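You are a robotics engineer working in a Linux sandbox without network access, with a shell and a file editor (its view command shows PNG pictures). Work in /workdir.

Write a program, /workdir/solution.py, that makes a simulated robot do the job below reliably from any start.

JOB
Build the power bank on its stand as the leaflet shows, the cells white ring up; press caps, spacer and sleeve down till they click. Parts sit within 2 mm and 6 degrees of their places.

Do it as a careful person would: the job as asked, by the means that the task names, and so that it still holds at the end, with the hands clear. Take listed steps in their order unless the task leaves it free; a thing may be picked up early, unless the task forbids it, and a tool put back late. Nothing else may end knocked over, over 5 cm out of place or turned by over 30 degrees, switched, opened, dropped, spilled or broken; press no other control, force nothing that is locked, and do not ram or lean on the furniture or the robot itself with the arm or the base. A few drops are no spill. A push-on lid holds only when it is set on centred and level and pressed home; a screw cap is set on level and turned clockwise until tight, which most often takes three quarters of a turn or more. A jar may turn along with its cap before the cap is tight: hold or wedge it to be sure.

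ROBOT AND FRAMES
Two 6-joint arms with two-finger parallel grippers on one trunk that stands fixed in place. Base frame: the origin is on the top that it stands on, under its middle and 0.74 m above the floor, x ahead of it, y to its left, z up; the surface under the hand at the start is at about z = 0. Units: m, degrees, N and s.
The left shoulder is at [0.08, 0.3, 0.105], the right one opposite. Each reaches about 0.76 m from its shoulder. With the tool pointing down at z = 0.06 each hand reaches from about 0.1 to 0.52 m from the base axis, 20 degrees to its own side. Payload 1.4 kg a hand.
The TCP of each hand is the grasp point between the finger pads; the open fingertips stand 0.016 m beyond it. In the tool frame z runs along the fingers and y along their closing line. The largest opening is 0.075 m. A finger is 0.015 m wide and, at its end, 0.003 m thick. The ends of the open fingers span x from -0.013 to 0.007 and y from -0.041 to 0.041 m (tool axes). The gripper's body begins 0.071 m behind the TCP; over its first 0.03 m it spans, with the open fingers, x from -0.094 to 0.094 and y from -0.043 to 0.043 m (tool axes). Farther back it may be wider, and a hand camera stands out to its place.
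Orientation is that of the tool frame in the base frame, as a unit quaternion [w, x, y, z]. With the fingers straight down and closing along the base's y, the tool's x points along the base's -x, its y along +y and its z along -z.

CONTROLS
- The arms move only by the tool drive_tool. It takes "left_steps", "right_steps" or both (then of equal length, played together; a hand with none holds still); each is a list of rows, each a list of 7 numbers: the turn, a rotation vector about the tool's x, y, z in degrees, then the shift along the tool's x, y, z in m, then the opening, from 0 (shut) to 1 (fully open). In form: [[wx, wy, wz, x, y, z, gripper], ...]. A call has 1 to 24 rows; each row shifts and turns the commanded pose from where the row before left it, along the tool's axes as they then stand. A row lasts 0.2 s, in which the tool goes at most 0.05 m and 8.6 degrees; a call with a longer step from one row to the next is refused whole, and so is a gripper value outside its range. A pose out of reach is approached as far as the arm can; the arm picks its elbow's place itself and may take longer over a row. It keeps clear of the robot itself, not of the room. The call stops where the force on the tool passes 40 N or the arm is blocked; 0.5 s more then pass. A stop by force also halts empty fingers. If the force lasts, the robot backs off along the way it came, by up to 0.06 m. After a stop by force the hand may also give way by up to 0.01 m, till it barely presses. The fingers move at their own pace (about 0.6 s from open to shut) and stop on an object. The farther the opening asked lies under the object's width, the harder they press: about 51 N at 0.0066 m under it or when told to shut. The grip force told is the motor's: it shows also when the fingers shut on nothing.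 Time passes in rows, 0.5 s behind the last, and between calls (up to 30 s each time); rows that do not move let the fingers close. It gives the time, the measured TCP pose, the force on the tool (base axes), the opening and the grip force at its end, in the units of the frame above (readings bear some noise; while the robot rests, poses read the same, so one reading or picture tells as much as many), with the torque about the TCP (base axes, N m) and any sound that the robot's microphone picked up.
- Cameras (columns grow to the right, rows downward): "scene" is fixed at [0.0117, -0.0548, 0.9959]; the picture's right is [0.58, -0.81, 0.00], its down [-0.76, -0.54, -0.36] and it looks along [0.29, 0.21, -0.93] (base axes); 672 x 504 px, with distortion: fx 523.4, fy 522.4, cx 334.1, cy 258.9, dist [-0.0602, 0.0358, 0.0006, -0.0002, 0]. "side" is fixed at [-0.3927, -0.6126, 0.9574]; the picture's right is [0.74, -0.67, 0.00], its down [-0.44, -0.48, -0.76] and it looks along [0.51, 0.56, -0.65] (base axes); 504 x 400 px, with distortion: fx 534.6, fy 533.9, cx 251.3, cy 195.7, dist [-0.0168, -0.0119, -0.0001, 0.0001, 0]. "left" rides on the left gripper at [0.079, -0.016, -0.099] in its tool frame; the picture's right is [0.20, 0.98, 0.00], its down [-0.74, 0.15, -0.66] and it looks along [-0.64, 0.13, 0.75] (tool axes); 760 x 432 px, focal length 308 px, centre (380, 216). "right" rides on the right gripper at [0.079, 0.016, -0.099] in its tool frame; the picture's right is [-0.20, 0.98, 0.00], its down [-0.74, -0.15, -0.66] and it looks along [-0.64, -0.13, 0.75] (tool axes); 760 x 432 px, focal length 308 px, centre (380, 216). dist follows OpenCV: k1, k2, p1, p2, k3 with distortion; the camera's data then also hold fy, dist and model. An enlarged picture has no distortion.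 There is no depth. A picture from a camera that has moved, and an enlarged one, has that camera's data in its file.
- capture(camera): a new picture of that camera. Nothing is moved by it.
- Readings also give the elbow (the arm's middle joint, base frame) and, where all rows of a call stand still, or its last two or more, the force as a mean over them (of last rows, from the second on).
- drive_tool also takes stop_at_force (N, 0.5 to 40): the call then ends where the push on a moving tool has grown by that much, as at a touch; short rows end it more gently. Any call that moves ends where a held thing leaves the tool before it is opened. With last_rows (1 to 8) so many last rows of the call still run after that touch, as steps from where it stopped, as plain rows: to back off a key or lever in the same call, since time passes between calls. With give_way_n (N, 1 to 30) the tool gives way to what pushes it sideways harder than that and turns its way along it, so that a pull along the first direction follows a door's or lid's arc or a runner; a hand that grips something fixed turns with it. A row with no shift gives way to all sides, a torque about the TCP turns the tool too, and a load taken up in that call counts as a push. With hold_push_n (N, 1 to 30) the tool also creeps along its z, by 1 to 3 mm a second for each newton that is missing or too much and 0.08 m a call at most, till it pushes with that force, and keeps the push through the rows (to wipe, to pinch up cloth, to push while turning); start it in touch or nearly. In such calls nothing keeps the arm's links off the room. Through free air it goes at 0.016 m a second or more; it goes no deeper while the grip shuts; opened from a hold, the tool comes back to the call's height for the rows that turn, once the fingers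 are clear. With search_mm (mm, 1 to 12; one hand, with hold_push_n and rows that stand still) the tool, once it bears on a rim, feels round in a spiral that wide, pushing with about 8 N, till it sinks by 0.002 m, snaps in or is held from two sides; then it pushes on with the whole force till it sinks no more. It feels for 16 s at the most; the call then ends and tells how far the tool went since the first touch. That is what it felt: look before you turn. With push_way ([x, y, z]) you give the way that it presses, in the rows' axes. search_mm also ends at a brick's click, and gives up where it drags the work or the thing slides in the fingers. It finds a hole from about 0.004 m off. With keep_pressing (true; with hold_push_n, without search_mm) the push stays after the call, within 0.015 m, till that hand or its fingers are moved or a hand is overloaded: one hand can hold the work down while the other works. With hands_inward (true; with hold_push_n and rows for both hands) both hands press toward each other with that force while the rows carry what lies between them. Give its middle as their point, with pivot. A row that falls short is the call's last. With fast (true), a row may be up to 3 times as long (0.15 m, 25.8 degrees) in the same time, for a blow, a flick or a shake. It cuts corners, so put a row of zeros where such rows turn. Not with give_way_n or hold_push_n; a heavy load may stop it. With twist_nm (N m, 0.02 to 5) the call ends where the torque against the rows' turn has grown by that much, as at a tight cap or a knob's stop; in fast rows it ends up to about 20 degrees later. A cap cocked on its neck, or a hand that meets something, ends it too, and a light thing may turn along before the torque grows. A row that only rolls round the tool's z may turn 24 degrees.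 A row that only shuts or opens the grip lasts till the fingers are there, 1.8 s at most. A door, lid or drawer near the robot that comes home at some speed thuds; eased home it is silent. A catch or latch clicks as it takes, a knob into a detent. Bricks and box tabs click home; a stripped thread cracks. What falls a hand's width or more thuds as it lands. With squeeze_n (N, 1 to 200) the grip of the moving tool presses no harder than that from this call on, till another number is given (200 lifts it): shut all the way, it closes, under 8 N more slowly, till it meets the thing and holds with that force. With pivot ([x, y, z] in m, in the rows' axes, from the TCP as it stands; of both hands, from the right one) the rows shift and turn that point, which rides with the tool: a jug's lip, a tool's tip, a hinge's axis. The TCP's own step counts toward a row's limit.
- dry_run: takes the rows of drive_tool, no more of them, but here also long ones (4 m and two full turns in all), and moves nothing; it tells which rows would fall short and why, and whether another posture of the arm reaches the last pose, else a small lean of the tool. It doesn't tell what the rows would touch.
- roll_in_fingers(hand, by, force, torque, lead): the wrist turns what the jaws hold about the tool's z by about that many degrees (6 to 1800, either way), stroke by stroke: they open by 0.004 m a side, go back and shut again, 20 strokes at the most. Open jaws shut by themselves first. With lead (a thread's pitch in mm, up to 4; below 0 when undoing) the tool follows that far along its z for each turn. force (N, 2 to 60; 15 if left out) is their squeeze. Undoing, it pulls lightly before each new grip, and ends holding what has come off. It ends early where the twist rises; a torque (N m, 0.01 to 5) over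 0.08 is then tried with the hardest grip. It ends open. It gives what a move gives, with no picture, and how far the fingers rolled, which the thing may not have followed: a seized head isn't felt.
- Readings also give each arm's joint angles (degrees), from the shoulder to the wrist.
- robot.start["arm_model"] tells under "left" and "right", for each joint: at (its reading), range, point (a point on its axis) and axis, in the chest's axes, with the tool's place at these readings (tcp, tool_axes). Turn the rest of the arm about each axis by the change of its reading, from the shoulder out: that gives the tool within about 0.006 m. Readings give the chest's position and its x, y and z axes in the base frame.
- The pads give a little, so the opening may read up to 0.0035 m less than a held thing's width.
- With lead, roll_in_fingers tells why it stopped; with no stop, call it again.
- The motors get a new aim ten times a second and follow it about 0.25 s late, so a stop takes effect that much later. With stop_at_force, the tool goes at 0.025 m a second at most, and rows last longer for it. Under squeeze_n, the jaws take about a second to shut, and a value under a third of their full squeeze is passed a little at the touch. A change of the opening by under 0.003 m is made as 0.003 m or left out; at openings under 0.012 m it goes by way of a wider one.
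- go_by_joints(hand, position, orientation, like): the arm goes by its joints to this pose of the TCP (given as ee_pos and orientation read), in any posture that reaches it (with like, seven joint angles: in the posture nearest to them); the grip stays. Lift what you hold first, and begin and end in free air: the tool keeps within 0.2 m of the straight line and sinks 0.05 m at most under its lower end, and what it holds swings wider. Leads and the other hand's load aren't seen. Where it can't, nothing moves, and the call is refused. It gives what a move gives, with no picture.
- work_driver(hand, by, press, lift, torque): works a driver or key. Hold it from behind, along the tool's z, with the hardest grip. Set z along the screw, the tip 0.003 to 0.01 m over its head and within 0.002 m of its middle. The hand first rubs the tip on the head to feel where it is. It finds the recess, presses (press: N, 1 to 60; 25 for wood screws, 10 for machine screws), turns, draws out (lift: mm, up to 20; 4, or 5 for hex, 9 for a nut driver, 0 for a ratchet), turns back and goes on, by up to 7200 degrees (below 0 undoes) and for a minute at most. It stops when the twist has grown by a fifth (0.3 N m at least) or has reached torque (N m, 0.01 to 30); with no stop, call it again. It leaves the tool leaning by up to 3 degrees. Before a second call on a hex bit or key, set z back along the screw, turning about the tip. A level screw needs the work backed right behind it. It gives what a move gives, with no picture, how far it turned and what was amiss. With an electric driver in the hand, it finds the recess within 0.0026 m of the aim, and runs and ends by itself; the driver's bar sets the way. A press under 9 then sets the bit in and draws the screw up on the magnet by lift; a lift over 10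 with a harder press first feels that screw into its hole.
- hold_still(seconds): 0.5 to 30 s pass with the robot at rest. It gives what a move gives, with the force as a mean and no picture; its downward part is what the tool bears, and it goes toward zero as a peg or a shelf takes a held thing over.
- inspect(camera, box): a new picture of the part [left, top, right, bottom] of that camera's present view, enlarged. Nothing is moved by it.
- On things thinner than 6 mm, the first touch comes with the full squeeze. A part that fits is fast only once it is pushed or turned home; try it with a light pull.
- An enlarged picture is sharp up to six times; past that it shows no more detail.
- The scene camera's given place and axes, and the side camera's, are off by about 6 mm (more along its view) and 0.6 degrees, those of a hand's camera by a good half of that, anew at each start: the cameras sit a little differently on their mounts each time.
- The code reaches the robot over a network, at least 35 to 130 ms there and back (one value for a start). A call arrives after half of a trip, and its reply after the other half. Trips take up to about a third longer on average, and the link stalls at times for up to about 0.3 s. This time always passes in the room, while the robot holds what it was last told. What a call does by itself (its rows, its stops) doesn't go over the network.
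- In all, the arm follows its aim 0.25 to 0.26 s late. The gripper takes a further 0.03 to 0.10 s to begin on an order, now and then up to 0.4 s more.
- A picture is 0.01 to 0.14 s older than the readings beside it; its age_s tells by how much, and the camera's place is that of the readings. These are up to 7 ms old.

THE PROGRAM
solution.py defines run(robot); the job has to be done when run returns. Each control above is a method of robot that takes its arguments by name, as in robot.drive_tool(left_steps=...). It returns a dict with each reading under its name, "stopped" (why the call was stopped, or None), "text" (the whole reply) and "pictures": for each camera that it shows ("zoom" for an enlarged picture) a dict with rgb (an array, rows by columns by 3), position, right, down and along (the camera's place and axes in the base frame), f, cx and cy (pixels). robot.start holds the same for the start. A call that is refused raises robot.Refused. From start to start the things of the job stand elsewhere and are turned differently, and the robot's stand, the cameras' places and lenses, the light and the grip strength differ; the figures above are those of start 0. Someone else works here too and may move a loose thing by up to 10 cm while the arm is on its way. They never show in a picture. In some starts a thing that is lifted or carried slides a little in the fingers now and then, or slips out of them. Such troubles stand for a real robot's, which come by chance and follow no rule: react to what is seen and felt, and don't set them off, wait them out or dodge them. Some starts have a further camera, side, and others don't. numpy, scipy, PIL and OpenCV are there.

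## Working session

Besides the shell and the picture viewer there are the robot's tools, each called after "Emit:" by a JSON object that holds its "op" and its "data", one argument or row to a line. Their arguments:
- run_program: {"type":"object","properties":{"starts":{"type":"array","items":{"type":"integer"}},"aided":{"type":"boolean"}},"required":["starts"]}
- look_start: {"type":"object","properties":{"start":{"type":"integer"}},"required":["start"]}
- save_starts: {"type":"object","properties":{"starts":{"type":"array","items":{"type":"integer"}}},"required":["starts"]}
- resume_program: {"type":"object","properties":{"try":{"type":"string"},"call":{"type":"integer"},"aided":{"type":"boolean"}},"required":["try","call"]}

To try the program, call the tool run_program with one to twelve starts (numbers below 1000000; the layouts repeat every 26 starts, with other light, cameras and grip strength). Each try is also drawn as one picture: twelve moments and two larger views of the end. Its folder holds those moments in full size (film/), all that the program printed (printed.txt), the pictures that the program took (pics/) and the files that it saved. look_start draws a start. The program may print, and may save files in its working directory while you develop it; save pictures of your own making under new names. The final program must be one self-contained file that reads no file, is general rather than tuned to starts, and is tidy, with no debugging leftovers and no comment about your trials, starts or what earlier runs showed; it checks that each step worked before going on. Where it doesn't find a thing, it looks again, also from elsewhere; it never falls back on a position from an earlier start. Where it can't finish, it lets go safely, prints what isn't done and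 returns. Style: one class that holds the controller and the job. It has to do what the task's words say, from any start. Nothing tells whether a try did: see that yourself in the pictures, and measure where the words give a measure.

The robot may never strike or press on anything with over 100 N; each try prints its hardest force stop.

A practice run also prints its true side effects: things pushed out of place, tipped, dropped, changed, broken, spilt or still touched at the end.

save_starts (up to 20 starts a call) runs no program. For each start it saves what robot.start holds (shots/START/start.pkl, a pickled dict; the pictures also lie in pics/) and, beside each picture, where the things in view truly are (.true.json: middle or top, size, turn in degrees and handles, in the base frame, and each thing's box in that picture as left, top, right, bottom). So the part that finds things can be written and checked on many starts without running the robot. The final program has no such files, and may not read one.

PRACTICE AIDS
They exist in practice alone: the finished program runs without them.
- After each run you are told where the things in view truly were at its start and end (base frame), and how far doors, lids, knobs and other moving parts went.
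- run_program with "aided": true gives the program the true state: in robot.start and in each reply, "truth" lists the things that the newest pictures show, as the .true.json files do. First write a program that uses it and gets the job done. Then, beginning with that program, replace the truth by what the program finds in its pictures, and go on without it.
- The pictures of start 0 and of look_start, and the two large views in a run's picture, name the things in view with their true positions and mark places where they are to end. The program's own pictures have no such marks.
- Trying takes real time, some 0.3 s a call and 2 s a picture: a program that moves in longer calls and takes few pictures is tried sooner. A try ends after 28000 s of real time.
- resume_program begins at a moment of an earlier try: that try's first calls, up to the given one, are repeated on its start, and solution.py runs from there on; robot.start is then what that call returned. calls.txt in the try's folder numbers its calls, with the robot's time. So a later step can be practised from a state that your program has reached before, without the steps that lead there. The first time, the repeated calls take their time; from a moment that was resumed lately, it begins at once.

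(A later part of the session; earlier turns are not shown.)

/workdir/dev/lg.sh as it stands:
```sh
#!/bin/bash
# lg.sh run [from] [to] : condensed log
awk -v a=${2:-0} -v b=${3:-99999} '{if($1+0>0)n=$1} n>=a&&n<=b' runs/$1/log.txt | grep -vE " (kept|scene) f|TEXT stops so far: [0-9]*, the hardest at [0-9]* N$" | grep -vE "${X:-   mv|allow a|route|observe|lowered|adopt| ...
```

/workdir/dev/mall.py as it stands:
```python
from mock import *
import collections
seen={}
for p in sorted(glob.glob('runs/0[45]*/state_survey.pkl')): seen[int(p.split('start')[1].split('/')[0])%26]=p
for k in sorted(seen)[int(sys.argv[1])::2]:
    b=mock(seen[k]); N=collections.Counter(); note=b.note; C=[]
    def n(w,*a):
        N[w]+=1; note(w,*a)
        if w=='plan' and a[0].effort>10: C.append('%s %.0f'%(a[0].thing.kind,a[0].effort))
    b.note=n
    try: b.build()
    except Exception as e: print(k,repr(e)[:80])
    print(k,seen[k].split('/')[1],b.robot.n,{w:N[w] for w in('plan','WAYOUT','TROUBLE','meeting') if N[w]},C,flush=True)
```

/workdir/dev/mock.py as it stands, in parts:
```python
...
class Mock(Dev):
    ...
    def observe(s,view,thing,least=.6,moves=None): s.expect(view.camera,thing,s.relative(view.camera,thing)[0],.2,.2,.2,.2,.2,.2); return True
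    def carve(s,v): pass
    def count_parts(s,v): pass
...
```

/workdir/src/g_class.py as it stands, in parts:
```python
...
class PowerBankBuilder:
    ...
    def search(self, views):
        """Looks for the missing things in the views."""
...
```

```bash
cd /workdir; export OMP_NUM_THREADS=1; sed -i 's/    def carve(s,v): pass/    def carve(s,v): pass\n    def read_ends(s,v,t): return False/' dev/mock.py; cat > /tmp/cs.py <<'E'
import glob,re,collections
S=collections.defaultdict(list)
for p in sorted(glob.glob('runs/0[45]*/log.txt')):
    if p<'runs/046': continue
    cur=None
    for l in open(p):
        if ' PLAN ' in l:
            cur=None
            m=re.search(r'PLAN cell .*tilt (\d+) .* lean (\S+) roll \S+ cost \S+ seat (\S+)/',l)
            if m and int(m.group(1))<20: cur=dict(lean=int(round(float(m.group(2))/10))*10,n=0,run=p[5:-8]+' '+l.split()[0],F=0)
        elif cur:
            if 'observe cell' in l and 'f307' in l: cur['wide']=1
            if ' misfit cell' in l: cur['n']+=1; cur['last']=l
            if 'TROUBLE' in l and 'inject' not in l and 'left the tool' not in l: S[cur['lean']].append('T:'+cur['run']+l[l.index('TROUBLE')+7:][:40].rstrip()); cur=None
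            elif ' fitted cell' in l: S[cur['lean']].append(cur['n']); cur=None
for k in sorted(S):
    v=[x for x in S[k] if not isinstance(x,str)]
    print(k,len(v),'long',sum(x>9 for x in v),[x for x in S[k] if isinstance(x,str)])
E
python3 /tmp/cs.py; (python3 dev/mall.py 0 > /tmp/o0 2>&1 &); python3 dev/mall.py 1 > /tmp/o1 2>&1; sleep 15; cat /tmp/o0 /tmp/o1 | cut -c1-170
```

```text
-30 1 long 0 []
-20 9 long 0 []
-10 19 long 0 ['T:053_start74 403 the left arm was stopped: out of reach']
0 150 long 0 ['T:046_start15 142 the cell is not where it was', 'T:048_start53 171 the cell is not where it was', 'T:053_start61 175 the left arm has no clear way', 'T:053_start67 128 the cell is not where it was', 'T:053_start77 397 the cell sits badly in the fingers', 'T:055_start97 192 the cell is not where it was']
10 27 long 0 ['T:054_start81 378 the cell sits badly in the fingers', 'T:054_start81 422 the right arm is blocked', 'T:054_start86 166 the cell is not where it was let go', 'T:054_start92 384 the cell is upside down']
20 21 long 1 ['T:048_start53 254 the left arm is blocked', 'T:053_start77 276 the cell is not where it was let go']
30 11 long 2 ['T:055_start102 300 the cell is not where it was let go']
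0 048_start52 305 {'plan': 15} ['bridge 11']
2 054_start80 364 {'plan': 15} []
4 054_start82 321 {'plan': 15} []
6 054_start84 342 {'plan': 14} []
8 054_start86 326 {'plan': 14} []
10 054_start88 301 {'plan': 14} []
12 054_start90 317 {'plan': 14} []
14 054_start92 331 {'plan': 15} []
16 055_start94 312 {'plan': 14} []
18 055_start96 353 {'plan': 15} []
20 055_start98 316 {'plan': 14} []
cell: the cell does not go in
22 AttributeError("'Fake' object has no attribute 'capture'")
22 055_start100 189 {'plan': 8, 'TROUBLE': 1} []
24 055_start102 338 {'plan': 16} []
1 048_start53 334 {'plan': 14} []
3 054_start81 294 {'plan': 14} []
5 AttributeError("'Fake' object has no attribute 'capture'")
5 055_start109 300 {'plan': 14, 'WAYOUT': 1} ['dust cap 33']
7 054_start85 304 {'plan': 15} []
9 054_start87 342 {'plan': 14} []
11 054_start89 322 {'plan': 14} []
13 054_start91 334 {'plan': 14} []
15 AttributeError("'Fake' object has no attribute 'capture'")
15 055_start93 162 {'plan': 8} []
17 055_start95 321 {'plan': 14} []
19 055_start97 289 {'plan': 14} []
21 055_start99 307 {'plan': 15} []
23 055_start101 326 {'plan': 16} []
25 055_start103 338 {'plan': 15} []
```

```bash
cd /workdir; for r in "054_start86 155 166" "053_start77 262 276" "055_start102 288 300"; do set -- $r; echo == $1; grep "PLAN cell" runs/$1/log.txt | awk -v a=$2 '$1<a' | tail -1 | cut -c1-130; X="allow a|route|adopt|fingers|observe (stand|spacer)" W=130 dev/lg.sh $1 $2 $3 | grep -v "observe.*scene" | grep -v SNAP | tail -17; grep -A1 IDENT runs/$1/log.txt | awk -v a=$3 '$1>a{f=1} f' | head -2 | cut -c1-130; done
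```

```text
== 054_start86
145 PLAN cell [285 -51 0] tilt 0 left w18 skew [0 0] tip [1 0 50] lean 10 roll -0 cost 1.1 seat -21/-1
159 align cell [0.49 -0.34 0.00 0.38 -0.26 -7.46] 0.59
160    mv l 8 t265 d [0.0 1.8 0.0 0.0 0.0 0.0] miss [-0.10 -0.20 0.10 -0.20 0.00 0.00] F [-0.6 0.0 0.0]
160 misfit cell [0.8 -1.0 15.7 -0.2 0.2 -7.6] F [0.0]
161 misfit cell [1.0 -0.8 12.0 -0.5 0.4 -7.5] F [-0.3]
162 observe cell left f502 OK m0.80 s0.57 [0.4 0.0 -0.4 -0.0 0.0 -0.0]
162 observe cell left f502 OK m0.66 s0.65 [6.6 1.0 5.9 1.6 -9.7 0.1]
162 observe cell left f502 OK m1.00 s0.17 [0.0 -0.3 0.2 0.3 -0.0 -0.0]
162 misfit cell [0.6 -0.4 11.8 -0.5 0.4 -7.3] F [-0.3]
163    mv l 9 t268 d [0.2 -0.7 4.6 -5.6 0.8 -7.1] miss [-0.04 -0.49 -0.44 0.31 0.38 -0.37] F [1.8 -0.8 1.7]
165    mv l 7 t272 d [-0.1 -0.1 -8.3 8.3 0.0 -0.1] miss [-0.24 0.15 -0.14 -0.20 -0.01 -0.64] F [-1.8 1.3 -2.0]
166 observe cell left f572 OK m1.00 s0.58 [0.1 -0.1 -0.0 0.3 0.1 -0.0]
166 observe cell left f572 OK m0.99 s0.75 [1.0 0.1 -1.0 -0.0 -0.0 -0.0]
166 misfit cell [0.8 0.1 0.1 -0.0 0.1 -0.0] F []
166 fitted cell True 0
   TRUE cell [21.1 -0.5 55.0] [0.022, 0.087] yaw -44.0 tilt 0
   TRUE cell [42.2 -1.1 55.0] [0.022, 0.087] yaw 71.0 tilt 0
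166 PLAN cell [165 -150 0] tilt 0 left w18 skew [0 0] tip [1 0 50] lean 10 roll -0 cost 2.8 seat 0/-1
199 IDENT True
   TRUTH cell [403 128 9] z [-0.003, 0.021] yaw -167.0 tilt 90 | est [407 147 9] yaw 156 tilt 90
== 053_start77
252 PLAN cell [358 -151 -0] tilt 0 right w18 skew [0 0] tip [2 0 50] lean 20 roll -0 cost 6.2 seat 42/1
272 observe cell right f489 NO m0.42 s0.34 [0.0 -0.0 0.2 0.0 -0.3 -0.0]
272 observe cell right f489 OK m0.67 s0.35 [-0.4 -0.1 6.4 -0.1 -0.5 -0.0]
272 observe cell right f489 OK m0.89 s0.51 [0.4 0.0 0.3 0.1 0.2 0.0]
272 observe cell right f489 OK m0.98 s0.58 [0.1 0.1 0.0 0.1 0.2 -0.0]
272 misfit cell [-0.9 0.1 6.5 0.3 0.8 4.7] F [-0.9]
273    mv r 7 t462 d [0.3 -1.6 5.1 -5.2 -1.8 4.8] miss [0.07 -0.64 -0.53 0.55 0.11 -0.58] F [1.8 2.5 1.8]
275    mv r 7 t465 d [0.0 0.8 -9.8 9.0 -0.0 0.0] miss [-0.13 -0.50 0.59 -0.79 0.21 -0.13] F [-1.8 -3.7 -1.9]
276 observe cell right f675 OK m0.99 s0.64 [-0.3 -0.0 -0.2 -0.1 -0.1 0.0]
276 observe cell right f675 OK m0.99 s0.54 [-0.2 0.3 -0.1 0.0 -0.1 0.0]
276 observe cell right f675 OK m0.99 s0.68 [0.3 -0.1 -0.4 -0.1 -0.5 0.0]
276 misfit cell [0.3 -0.1 0.7 -0.1 -0.5 0.0] F []
276 fitted cell True 0
   TRUE cell [0.0 0.0 55.0] [0.022, 0.087] yaw -12.0 tilt 0
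   TRUE cell [21.0 0.0 55.0] [0.022, 0.087] yaw -65.0 tilt 0
   TRUE cell [-42.0 0.0 55.0] [0.022, 0.087] yaw -48.0 tilt 0
   TRUE cell [42.0 0.0 55.0] [0.022, 0.087] yaw -34.0 tilt 0
276 PLAN cell [162 -218 0] tilt 0 right w18 skew [0 0] tip [2 0 50] lean 20 roll 0 cost 6.6 seat 21/1
   TRUTH plate [232 87 17] z [0.012, 0.021] yaw 97.0 tilt 10 | est [220 79 19] yaw -85 tilt 9
--
== 055_start102
271 PLAN cell [412 -307 -0] tilt 0 right w18 skew [0 0] tip [3 0 51] lean 30 roll -0 cost 9.6 seat 42/1
296 observe cell right f502 OK m0.65 s0.31 [-5.2 -0.3 -1.8 -0.2 4.5 -0.1]
296 observe cell right f502 OK m0.65 s0.56 [-0.2 0.5 -0.2 -0.4 0.2 0.0]
296 observe cell right f502 OK m0.70 s0.57 [0.0 0.1 0.0 -0.4 0.0 -0.0]
296 misfit cell [-0.0 -0.2 0.9 -0.4 1.8 -0.2] F [0.9]
297    mv r 4 t487 d [0.2 -2.5 6.0 -5.3 -0.3 -0.2] miss [0.04 -0.26 -0.89 0.93 0.17 -0.27] F [1.5 2.5 3.5]
299    mv r 7 t490 d [0.0 0.6 -9.9 9.3 -0.0 0.0] miss [-0.20 -0.43 0.50 -0.67 0.00 -0.10] F [-2.4 -2.8 -2.1]
300 observe cell right f490 OK m0.90 s0.51 [-0.3 0.5 -0.2 -0.0 0.2 0.1]
300 observe cell right f490 OK m0.97 s0.26 [0.2 0.2 0.0 0.0 -0.0 0.1]
300 observe cell right f490 OK m0.90 s0.63 [2.0 -0.4 -1.2 0.2 -0.9 -0.0]
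300 observe cell right f490 OK m0.97 s0.64 [3.9 -0.6 -1.3 0.0 -2.2 0.0]
300 misfit cell [1.5 -0.4 0.0 0.2 -0.7 0.0] F []
300 fitted cell True 0
   TRUE cell [42.5 -0.3 55.0] [0.022, 0.087] yaw 16.0 tilt 0
   TRUE cell [-42.5 0.3 55.0] [0.022, 0.087] yaw 85.0 tilt 0
   TRUE cell [0.0 -0.0 55.0] [0.022, 0.087] yaw -26.0 tilt 0
   TRUE cell [-21.0 -0.5 55.0] [0.022, 0.087] yaw 89.0 tilt 0
300 PLAN cell [486 -248 -0] tilt 0 right w18 skew [0 0] tip [3 0 51] lean 30 roll -0 cost 9.4 seat 21/1
   TRUTH plate [378 122 2] z [0.0, 0.003] yaw -147.0 tilt 0 | est [377 127 2] yaw -147 tilt 1
--
```

```bash
cd /workdir; for r in "054_start86 166" "053_start77 276" "055_start102 300"; do set -- $r; e=$(grep "TROUBLE the cell is not where it was let go" runs/$1/log.txt | awk -v a=$2 '$1>a{print $1; exit}'); echo == $1 $e; X="allow a|route|adopt|fingers|observe (stand|spacer)" W=130 dev/lg.sh $1 $((e-12)) $e | grep -v "observe.*scene" | grep -v SNAP | tail -24; done
```

```text
== 054_start86 180
168 observe cell left f307 OK m0.90 s1.00 [2.1 -1.1 3.5 -0.4 -0.5 0.0]
169    mv l 4 t277 d [0.3 -2.7 10.2 -5.5 -0.0 -0.9] miss [0.08 0.04 0.18 0.29 0.05 -0.11] F [0.4 -2.7 -0.4]
170 observe cell left f990 OK m0.85 s1.00 [-0.2 2.6 1.3 -0.3 0.0 0.3]
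171    mv l 9 t279 d [0.3 -1.8 9.2 -7.9 -0.1 0.1] miss [0.03 0.95 -1.19 0.45 -0.08 0.26] F [0.5 -5.4 0.9]
171 lowered [-1.58 0.40 2.22 0.06 0.21 0.21]
172 width cell 17.50
173    mv l 6 t284 d [0.0 1.4 -8.3 6.8 0.0 0.0] miss [-0.10 0.19 -0.35 0.26 0.10 -0.00] F [-1.4 5.2 -1.7]
174    mv l 21 t289 d [40.3 -12.5 8.7 7.7 -8.8 59.1] miss [-0.08 0.34 -0.03 0.20 0.08 0.22] F [-3.7 1.1 -1.3]
175 observe cell left f870 OK m1.00 s0.79 [-0.5 -0.8 0.5 -0.9 0.3 -0.1]
176 observe cell left f307 OK m1.00 s0.74 [0.2 -0.1 0.0 -0.1 -0.1 0.0]
176 observe cell left f307 OK m0.97 s0.60 [-0.0 -0.3 -0.2 -0.1 -0.1 -0.0]
177 INJECT cell ['approach', 'align'] 19 23
177 LOST cell [341 67 82]
177    mv l 23 t294 d [-5.6 -16.9 32.3 -17.6 0.9 -5.8] miss [0.08 0.06 -0.01 0.03 0.63 0.03] F [0.3 0.4 1.6]
179    mv l 6 t297 d [-0.1 0.2 -5.9 5.7 0.0 -0.1] miss [-0.22 -0.09 0.14 -0.34 -0.01 -0.42] F [-2.1 1.6 -1.6]
180 observe cell left f550 OK m1.00 s0.63 [0.1 0.4 -0.2 0.0 -0.1 0.0]
180 observe cell left f550 OK m0.99 s0.62 [0.1 -0.0 0.0 0.2 -0.1 -0.0]
180 observe cell left f550 NO m0.14 s0.84 [2.4 -2.7 4.8 1.7 3.2 0.0]
180 observe cell left f550 NO m0.32 s0.83 [12.3 0.1 12.4 2.6 1.0 0.0]
180 LOST cell [339 65 55]
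180 TROUBLE the cell is not where it was let go
== 053_start77 375
365 align cell [-0.16 1.50 0.00 -0.00 -0.70 3.29] 1.50
366    mv r 13 t612 d [0.0 0.0 0.0 0.0 0.0 -1.2] miss [0.00 0.00 0.00 -0.10 0.00 0.03] F [-0.7 -0.5 -0.9]
367 observe cell right f486 OK m0.70 s0.40 [-0.1 -0.1 0.1 -0.1 -0.1 -0.0]
367 observe cell right f486 OK m0.70 s0.40 [-0.3 -0.1 0.2 -0.2 -0.1 -0.1]
367 observe cell right f486 NO None
367 observe cell right f486 OK m0.71 s0.44 [-0.1 0.1 0.2 -0.2 -0.2 -0.0]
367 align cell [0.02 0.22 0.00 -0.63 -0.80 4.30] 0.22
368    mv r 8 t614 d [0.0 2.0 0.0 0.0 0.0 0.0] miss [-0.10 -0.47 0.30 -0.50 0.30 0.00] F [-0.3 -1.7 0.5]
368 misfit cell [0.9 0.1 18.0 -0.4 -0.9 4.3] F [0.5]
369 misfit cell [1.5 0.2 17.8 -0.5 -0.8 4.4] F [1.0]
370 misfit cell [1.6 0.9 13.0 -0.2 -0.4 4.5] F [0.1]
371 observe cell right f486 OK m0.67 s0.40 [-0.2 -0.2 0.1 -0.3 -0.2 0.0]
371 observe cell right f486 NO None
371 observe cell right f486 NO None
371 observe cell right f486 OK m0.79 s0.42 [0.2 -0.1 0.4 -0.1 -0.1 0.0]
371 misfit cell [1.5 0.1 12.8 -0.3 -0.4 4.4] F [0.1]
372    mv r 8 t618 d [0.3 -0.0 3.8 -4.3 -2.0 4.4] miss [-0.14 -0.20 -0.32 -0.03 0.50 -0.38] F [1.8 1.0 4.2]
374    mv r 7 t621 d [-0.0 -0.4 -8.3 8.7 0.0 -0.0] miss [-0.27 -0.11 0.07 -0.17 0.09 -0.07] F [-2.1 -2.9 -1.1]
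375 observe cell right f602 OK m0.64 s0.58 [-0.4 0.1 -0.0 -0.3 -0.2 -0.0]
375 observe cell right f602 OK m0.96 s0.54 [0.1 -0.2 -0.1 -0.0 -0.1 -0.0]
375 observe cell right f602 NO m0.60 s0.57 [0.5 -0.5 -0.8 -0.3 -0.2 0.0]
375 observe cell right f602 NO m0.51 s0.58 [-9.0 -0.4 3.9 -1.7 1.3 -0.0]
375 LOST cell [252 114 56]
375 TROUBLE the cell is not where it was let go
== 055_start102 373
361    mv r 8 t578 d [0.0 1.7 0.0 0.0 0.0 0.0] miss [0.00 -0.59 0.00 0.00 0.00 0.00] F [-1.7 -2.4 2.0]
361 misfit cell [-0.6 0.2 20.1 0.2 0.5 1.1] F [2.0]
362 misfit cell [-0.6 0.2 20.6 0.2 0.4 1.1] F [1.5]
363 misfit cell [-0.3 -0.6 20.6 0.2 0.4 1.0] F [3.3]
364 misfit cell [-0.9 0.3 19.4 0.1 0.7 1.1] F [3.3]
365 misfit cell [-0.7 -0.1 19.4 0.0 0.7 1.1] F [3.7]
366 misfit cell [-1.3 -0.4 18.4 -0.0 0.8 1.1] F [6.0]
367 misfit cell [-0.8 -0.2 19.0 0.0 0.8 1.1] F [6.8]
368 misfit cell [0.1 -0.6 0.8 -0.8 2.1 1.0] F [1.9]
369 observe cell right f508 OK m0.71 s0.29 [0.1 -0.2 -0.5 0.1 1.4 0.1]
369 observe cell right f508 NO m0.44 s0.34 [1.9 -0.3 1.2 0.0 -2.8 -0.0]
369 observe cell right f508 NO m0.55 s0.54 [-0.2 0.2 -0.1 0.0 0.1 -0.0]
369 observe cell right f508 NO m0.54 s0.19 [-0.1 -0.1 -0.3 0.1 0.1 -0.0]
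369 misfit cell [0.2 -0.3 0.8 -0.7 3.2 1.1] F [1.9]
370    mv r 5 t586 d [0.5 -3.5 7.8 -7.2 -1.4 1.0] miss [-0.10 -0.46 -0.43 0.12 0.27 -0.31] F [3.3 2.2 1.7]
372    mv r 7 t589 d [-0.0 -0.3 -8.1 8.3 0.0 -0.0] miss [0.00 0.25 -0.03 -0.92 -0.00 -0.10] F [-1.6 -2.0 -0.7]
373 observe cell right f576 OK m0.63 s0.55 [-0.2 -0.1 -0.2 -0.0 0.0 -0.0]
373 observe cell right f576 OK m0.84 s0.54 [0.2 -0.3 -0.1 -0.2 -0.2 0.0]
373 observe cell right f576 NO m0.38 s0.56 [-1.5 -0.1 1.0 -0.4 -0.6 -0.0]
373 observe cell right f576 NO m0.50 s0.56 [-8.4 -0.2 3.9 -1.5 0.9 -0.0]
373 LOST cell [423 53 55]
373 TROUBLE the cell is not where it was let go
```

```bash
cd /workdir; cat solution.py; grep -n "class Camp" -A28 dev/dbg.py; rm -rf /tmp/src_056; cp -r src /tmp/src_056
```

```text
import sys; sys.path.insert(0,'/workdir/dev')
from dbg import *
def run(robot):
    Camp(robot).run()
119:class Camp(Dev):
120-    """full build in which the fingers open by chance on a carry"""
121-    p=.3; where=None; rng=np.random.default_rng(); last_drop=None
122-    def take(s,hand,thing,*a):
123-        super().take(hand,thing,*a)
124-        p=s.p*(.5 if thing.kind=='cell' else 1)*(.3 if s.last_drop is thing else 1)
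125-        s.where=s.rng.choice(['rise','travel','align'],p=[.2,.55,.25]) if s.rng.random()<p else None
126-    def send(s,hand,aims,**o):
127-        who=[sys._getframe(k).f_code.co_name for k in (1,2,3,4)]
128-        if hand.held and s.where in who and (s.where!='rise' or 'pick' in who):
129-            k=s.rng.integers(min(3,len(aims)-1),len(aims)); rows=[]; keep=hand.opening; s.where=None; s.last_drop=hand.held
130-            X=forward(hand.base,np.array([hand.aim]+list(aims[:k+2])))
131-            for j,(A,B) in enumerate(zip(X,X[1:])):
132-                d=offset(A,B); rows.append([*(d[3:]/DEG).tolist(),*d[:3].tolist(),(keep if j<k-1 else s.width(hand)+.004)/.075])
133-            for f in range(0,len(rows),24): s.take_reading(s.robot.drive_tool(**{hand.name+'_steps':rows[f:f+24]}))
134-            hand.aim=aims[:k+2][-1]; hand.opening=s.width(hand); LOG(s.robot.n,'INJECT',hand.held.kind,who[2:],k,len(aims))
135-            s.reading=dict(s.reading,text='left the tool'); s.lose(hand); raise Trouble('injected drop')
136-        return super().send(hand,aims,**o)
137-    def build(s):
138-        s.snap('survey'); s.troubles+=6; super().build()
```

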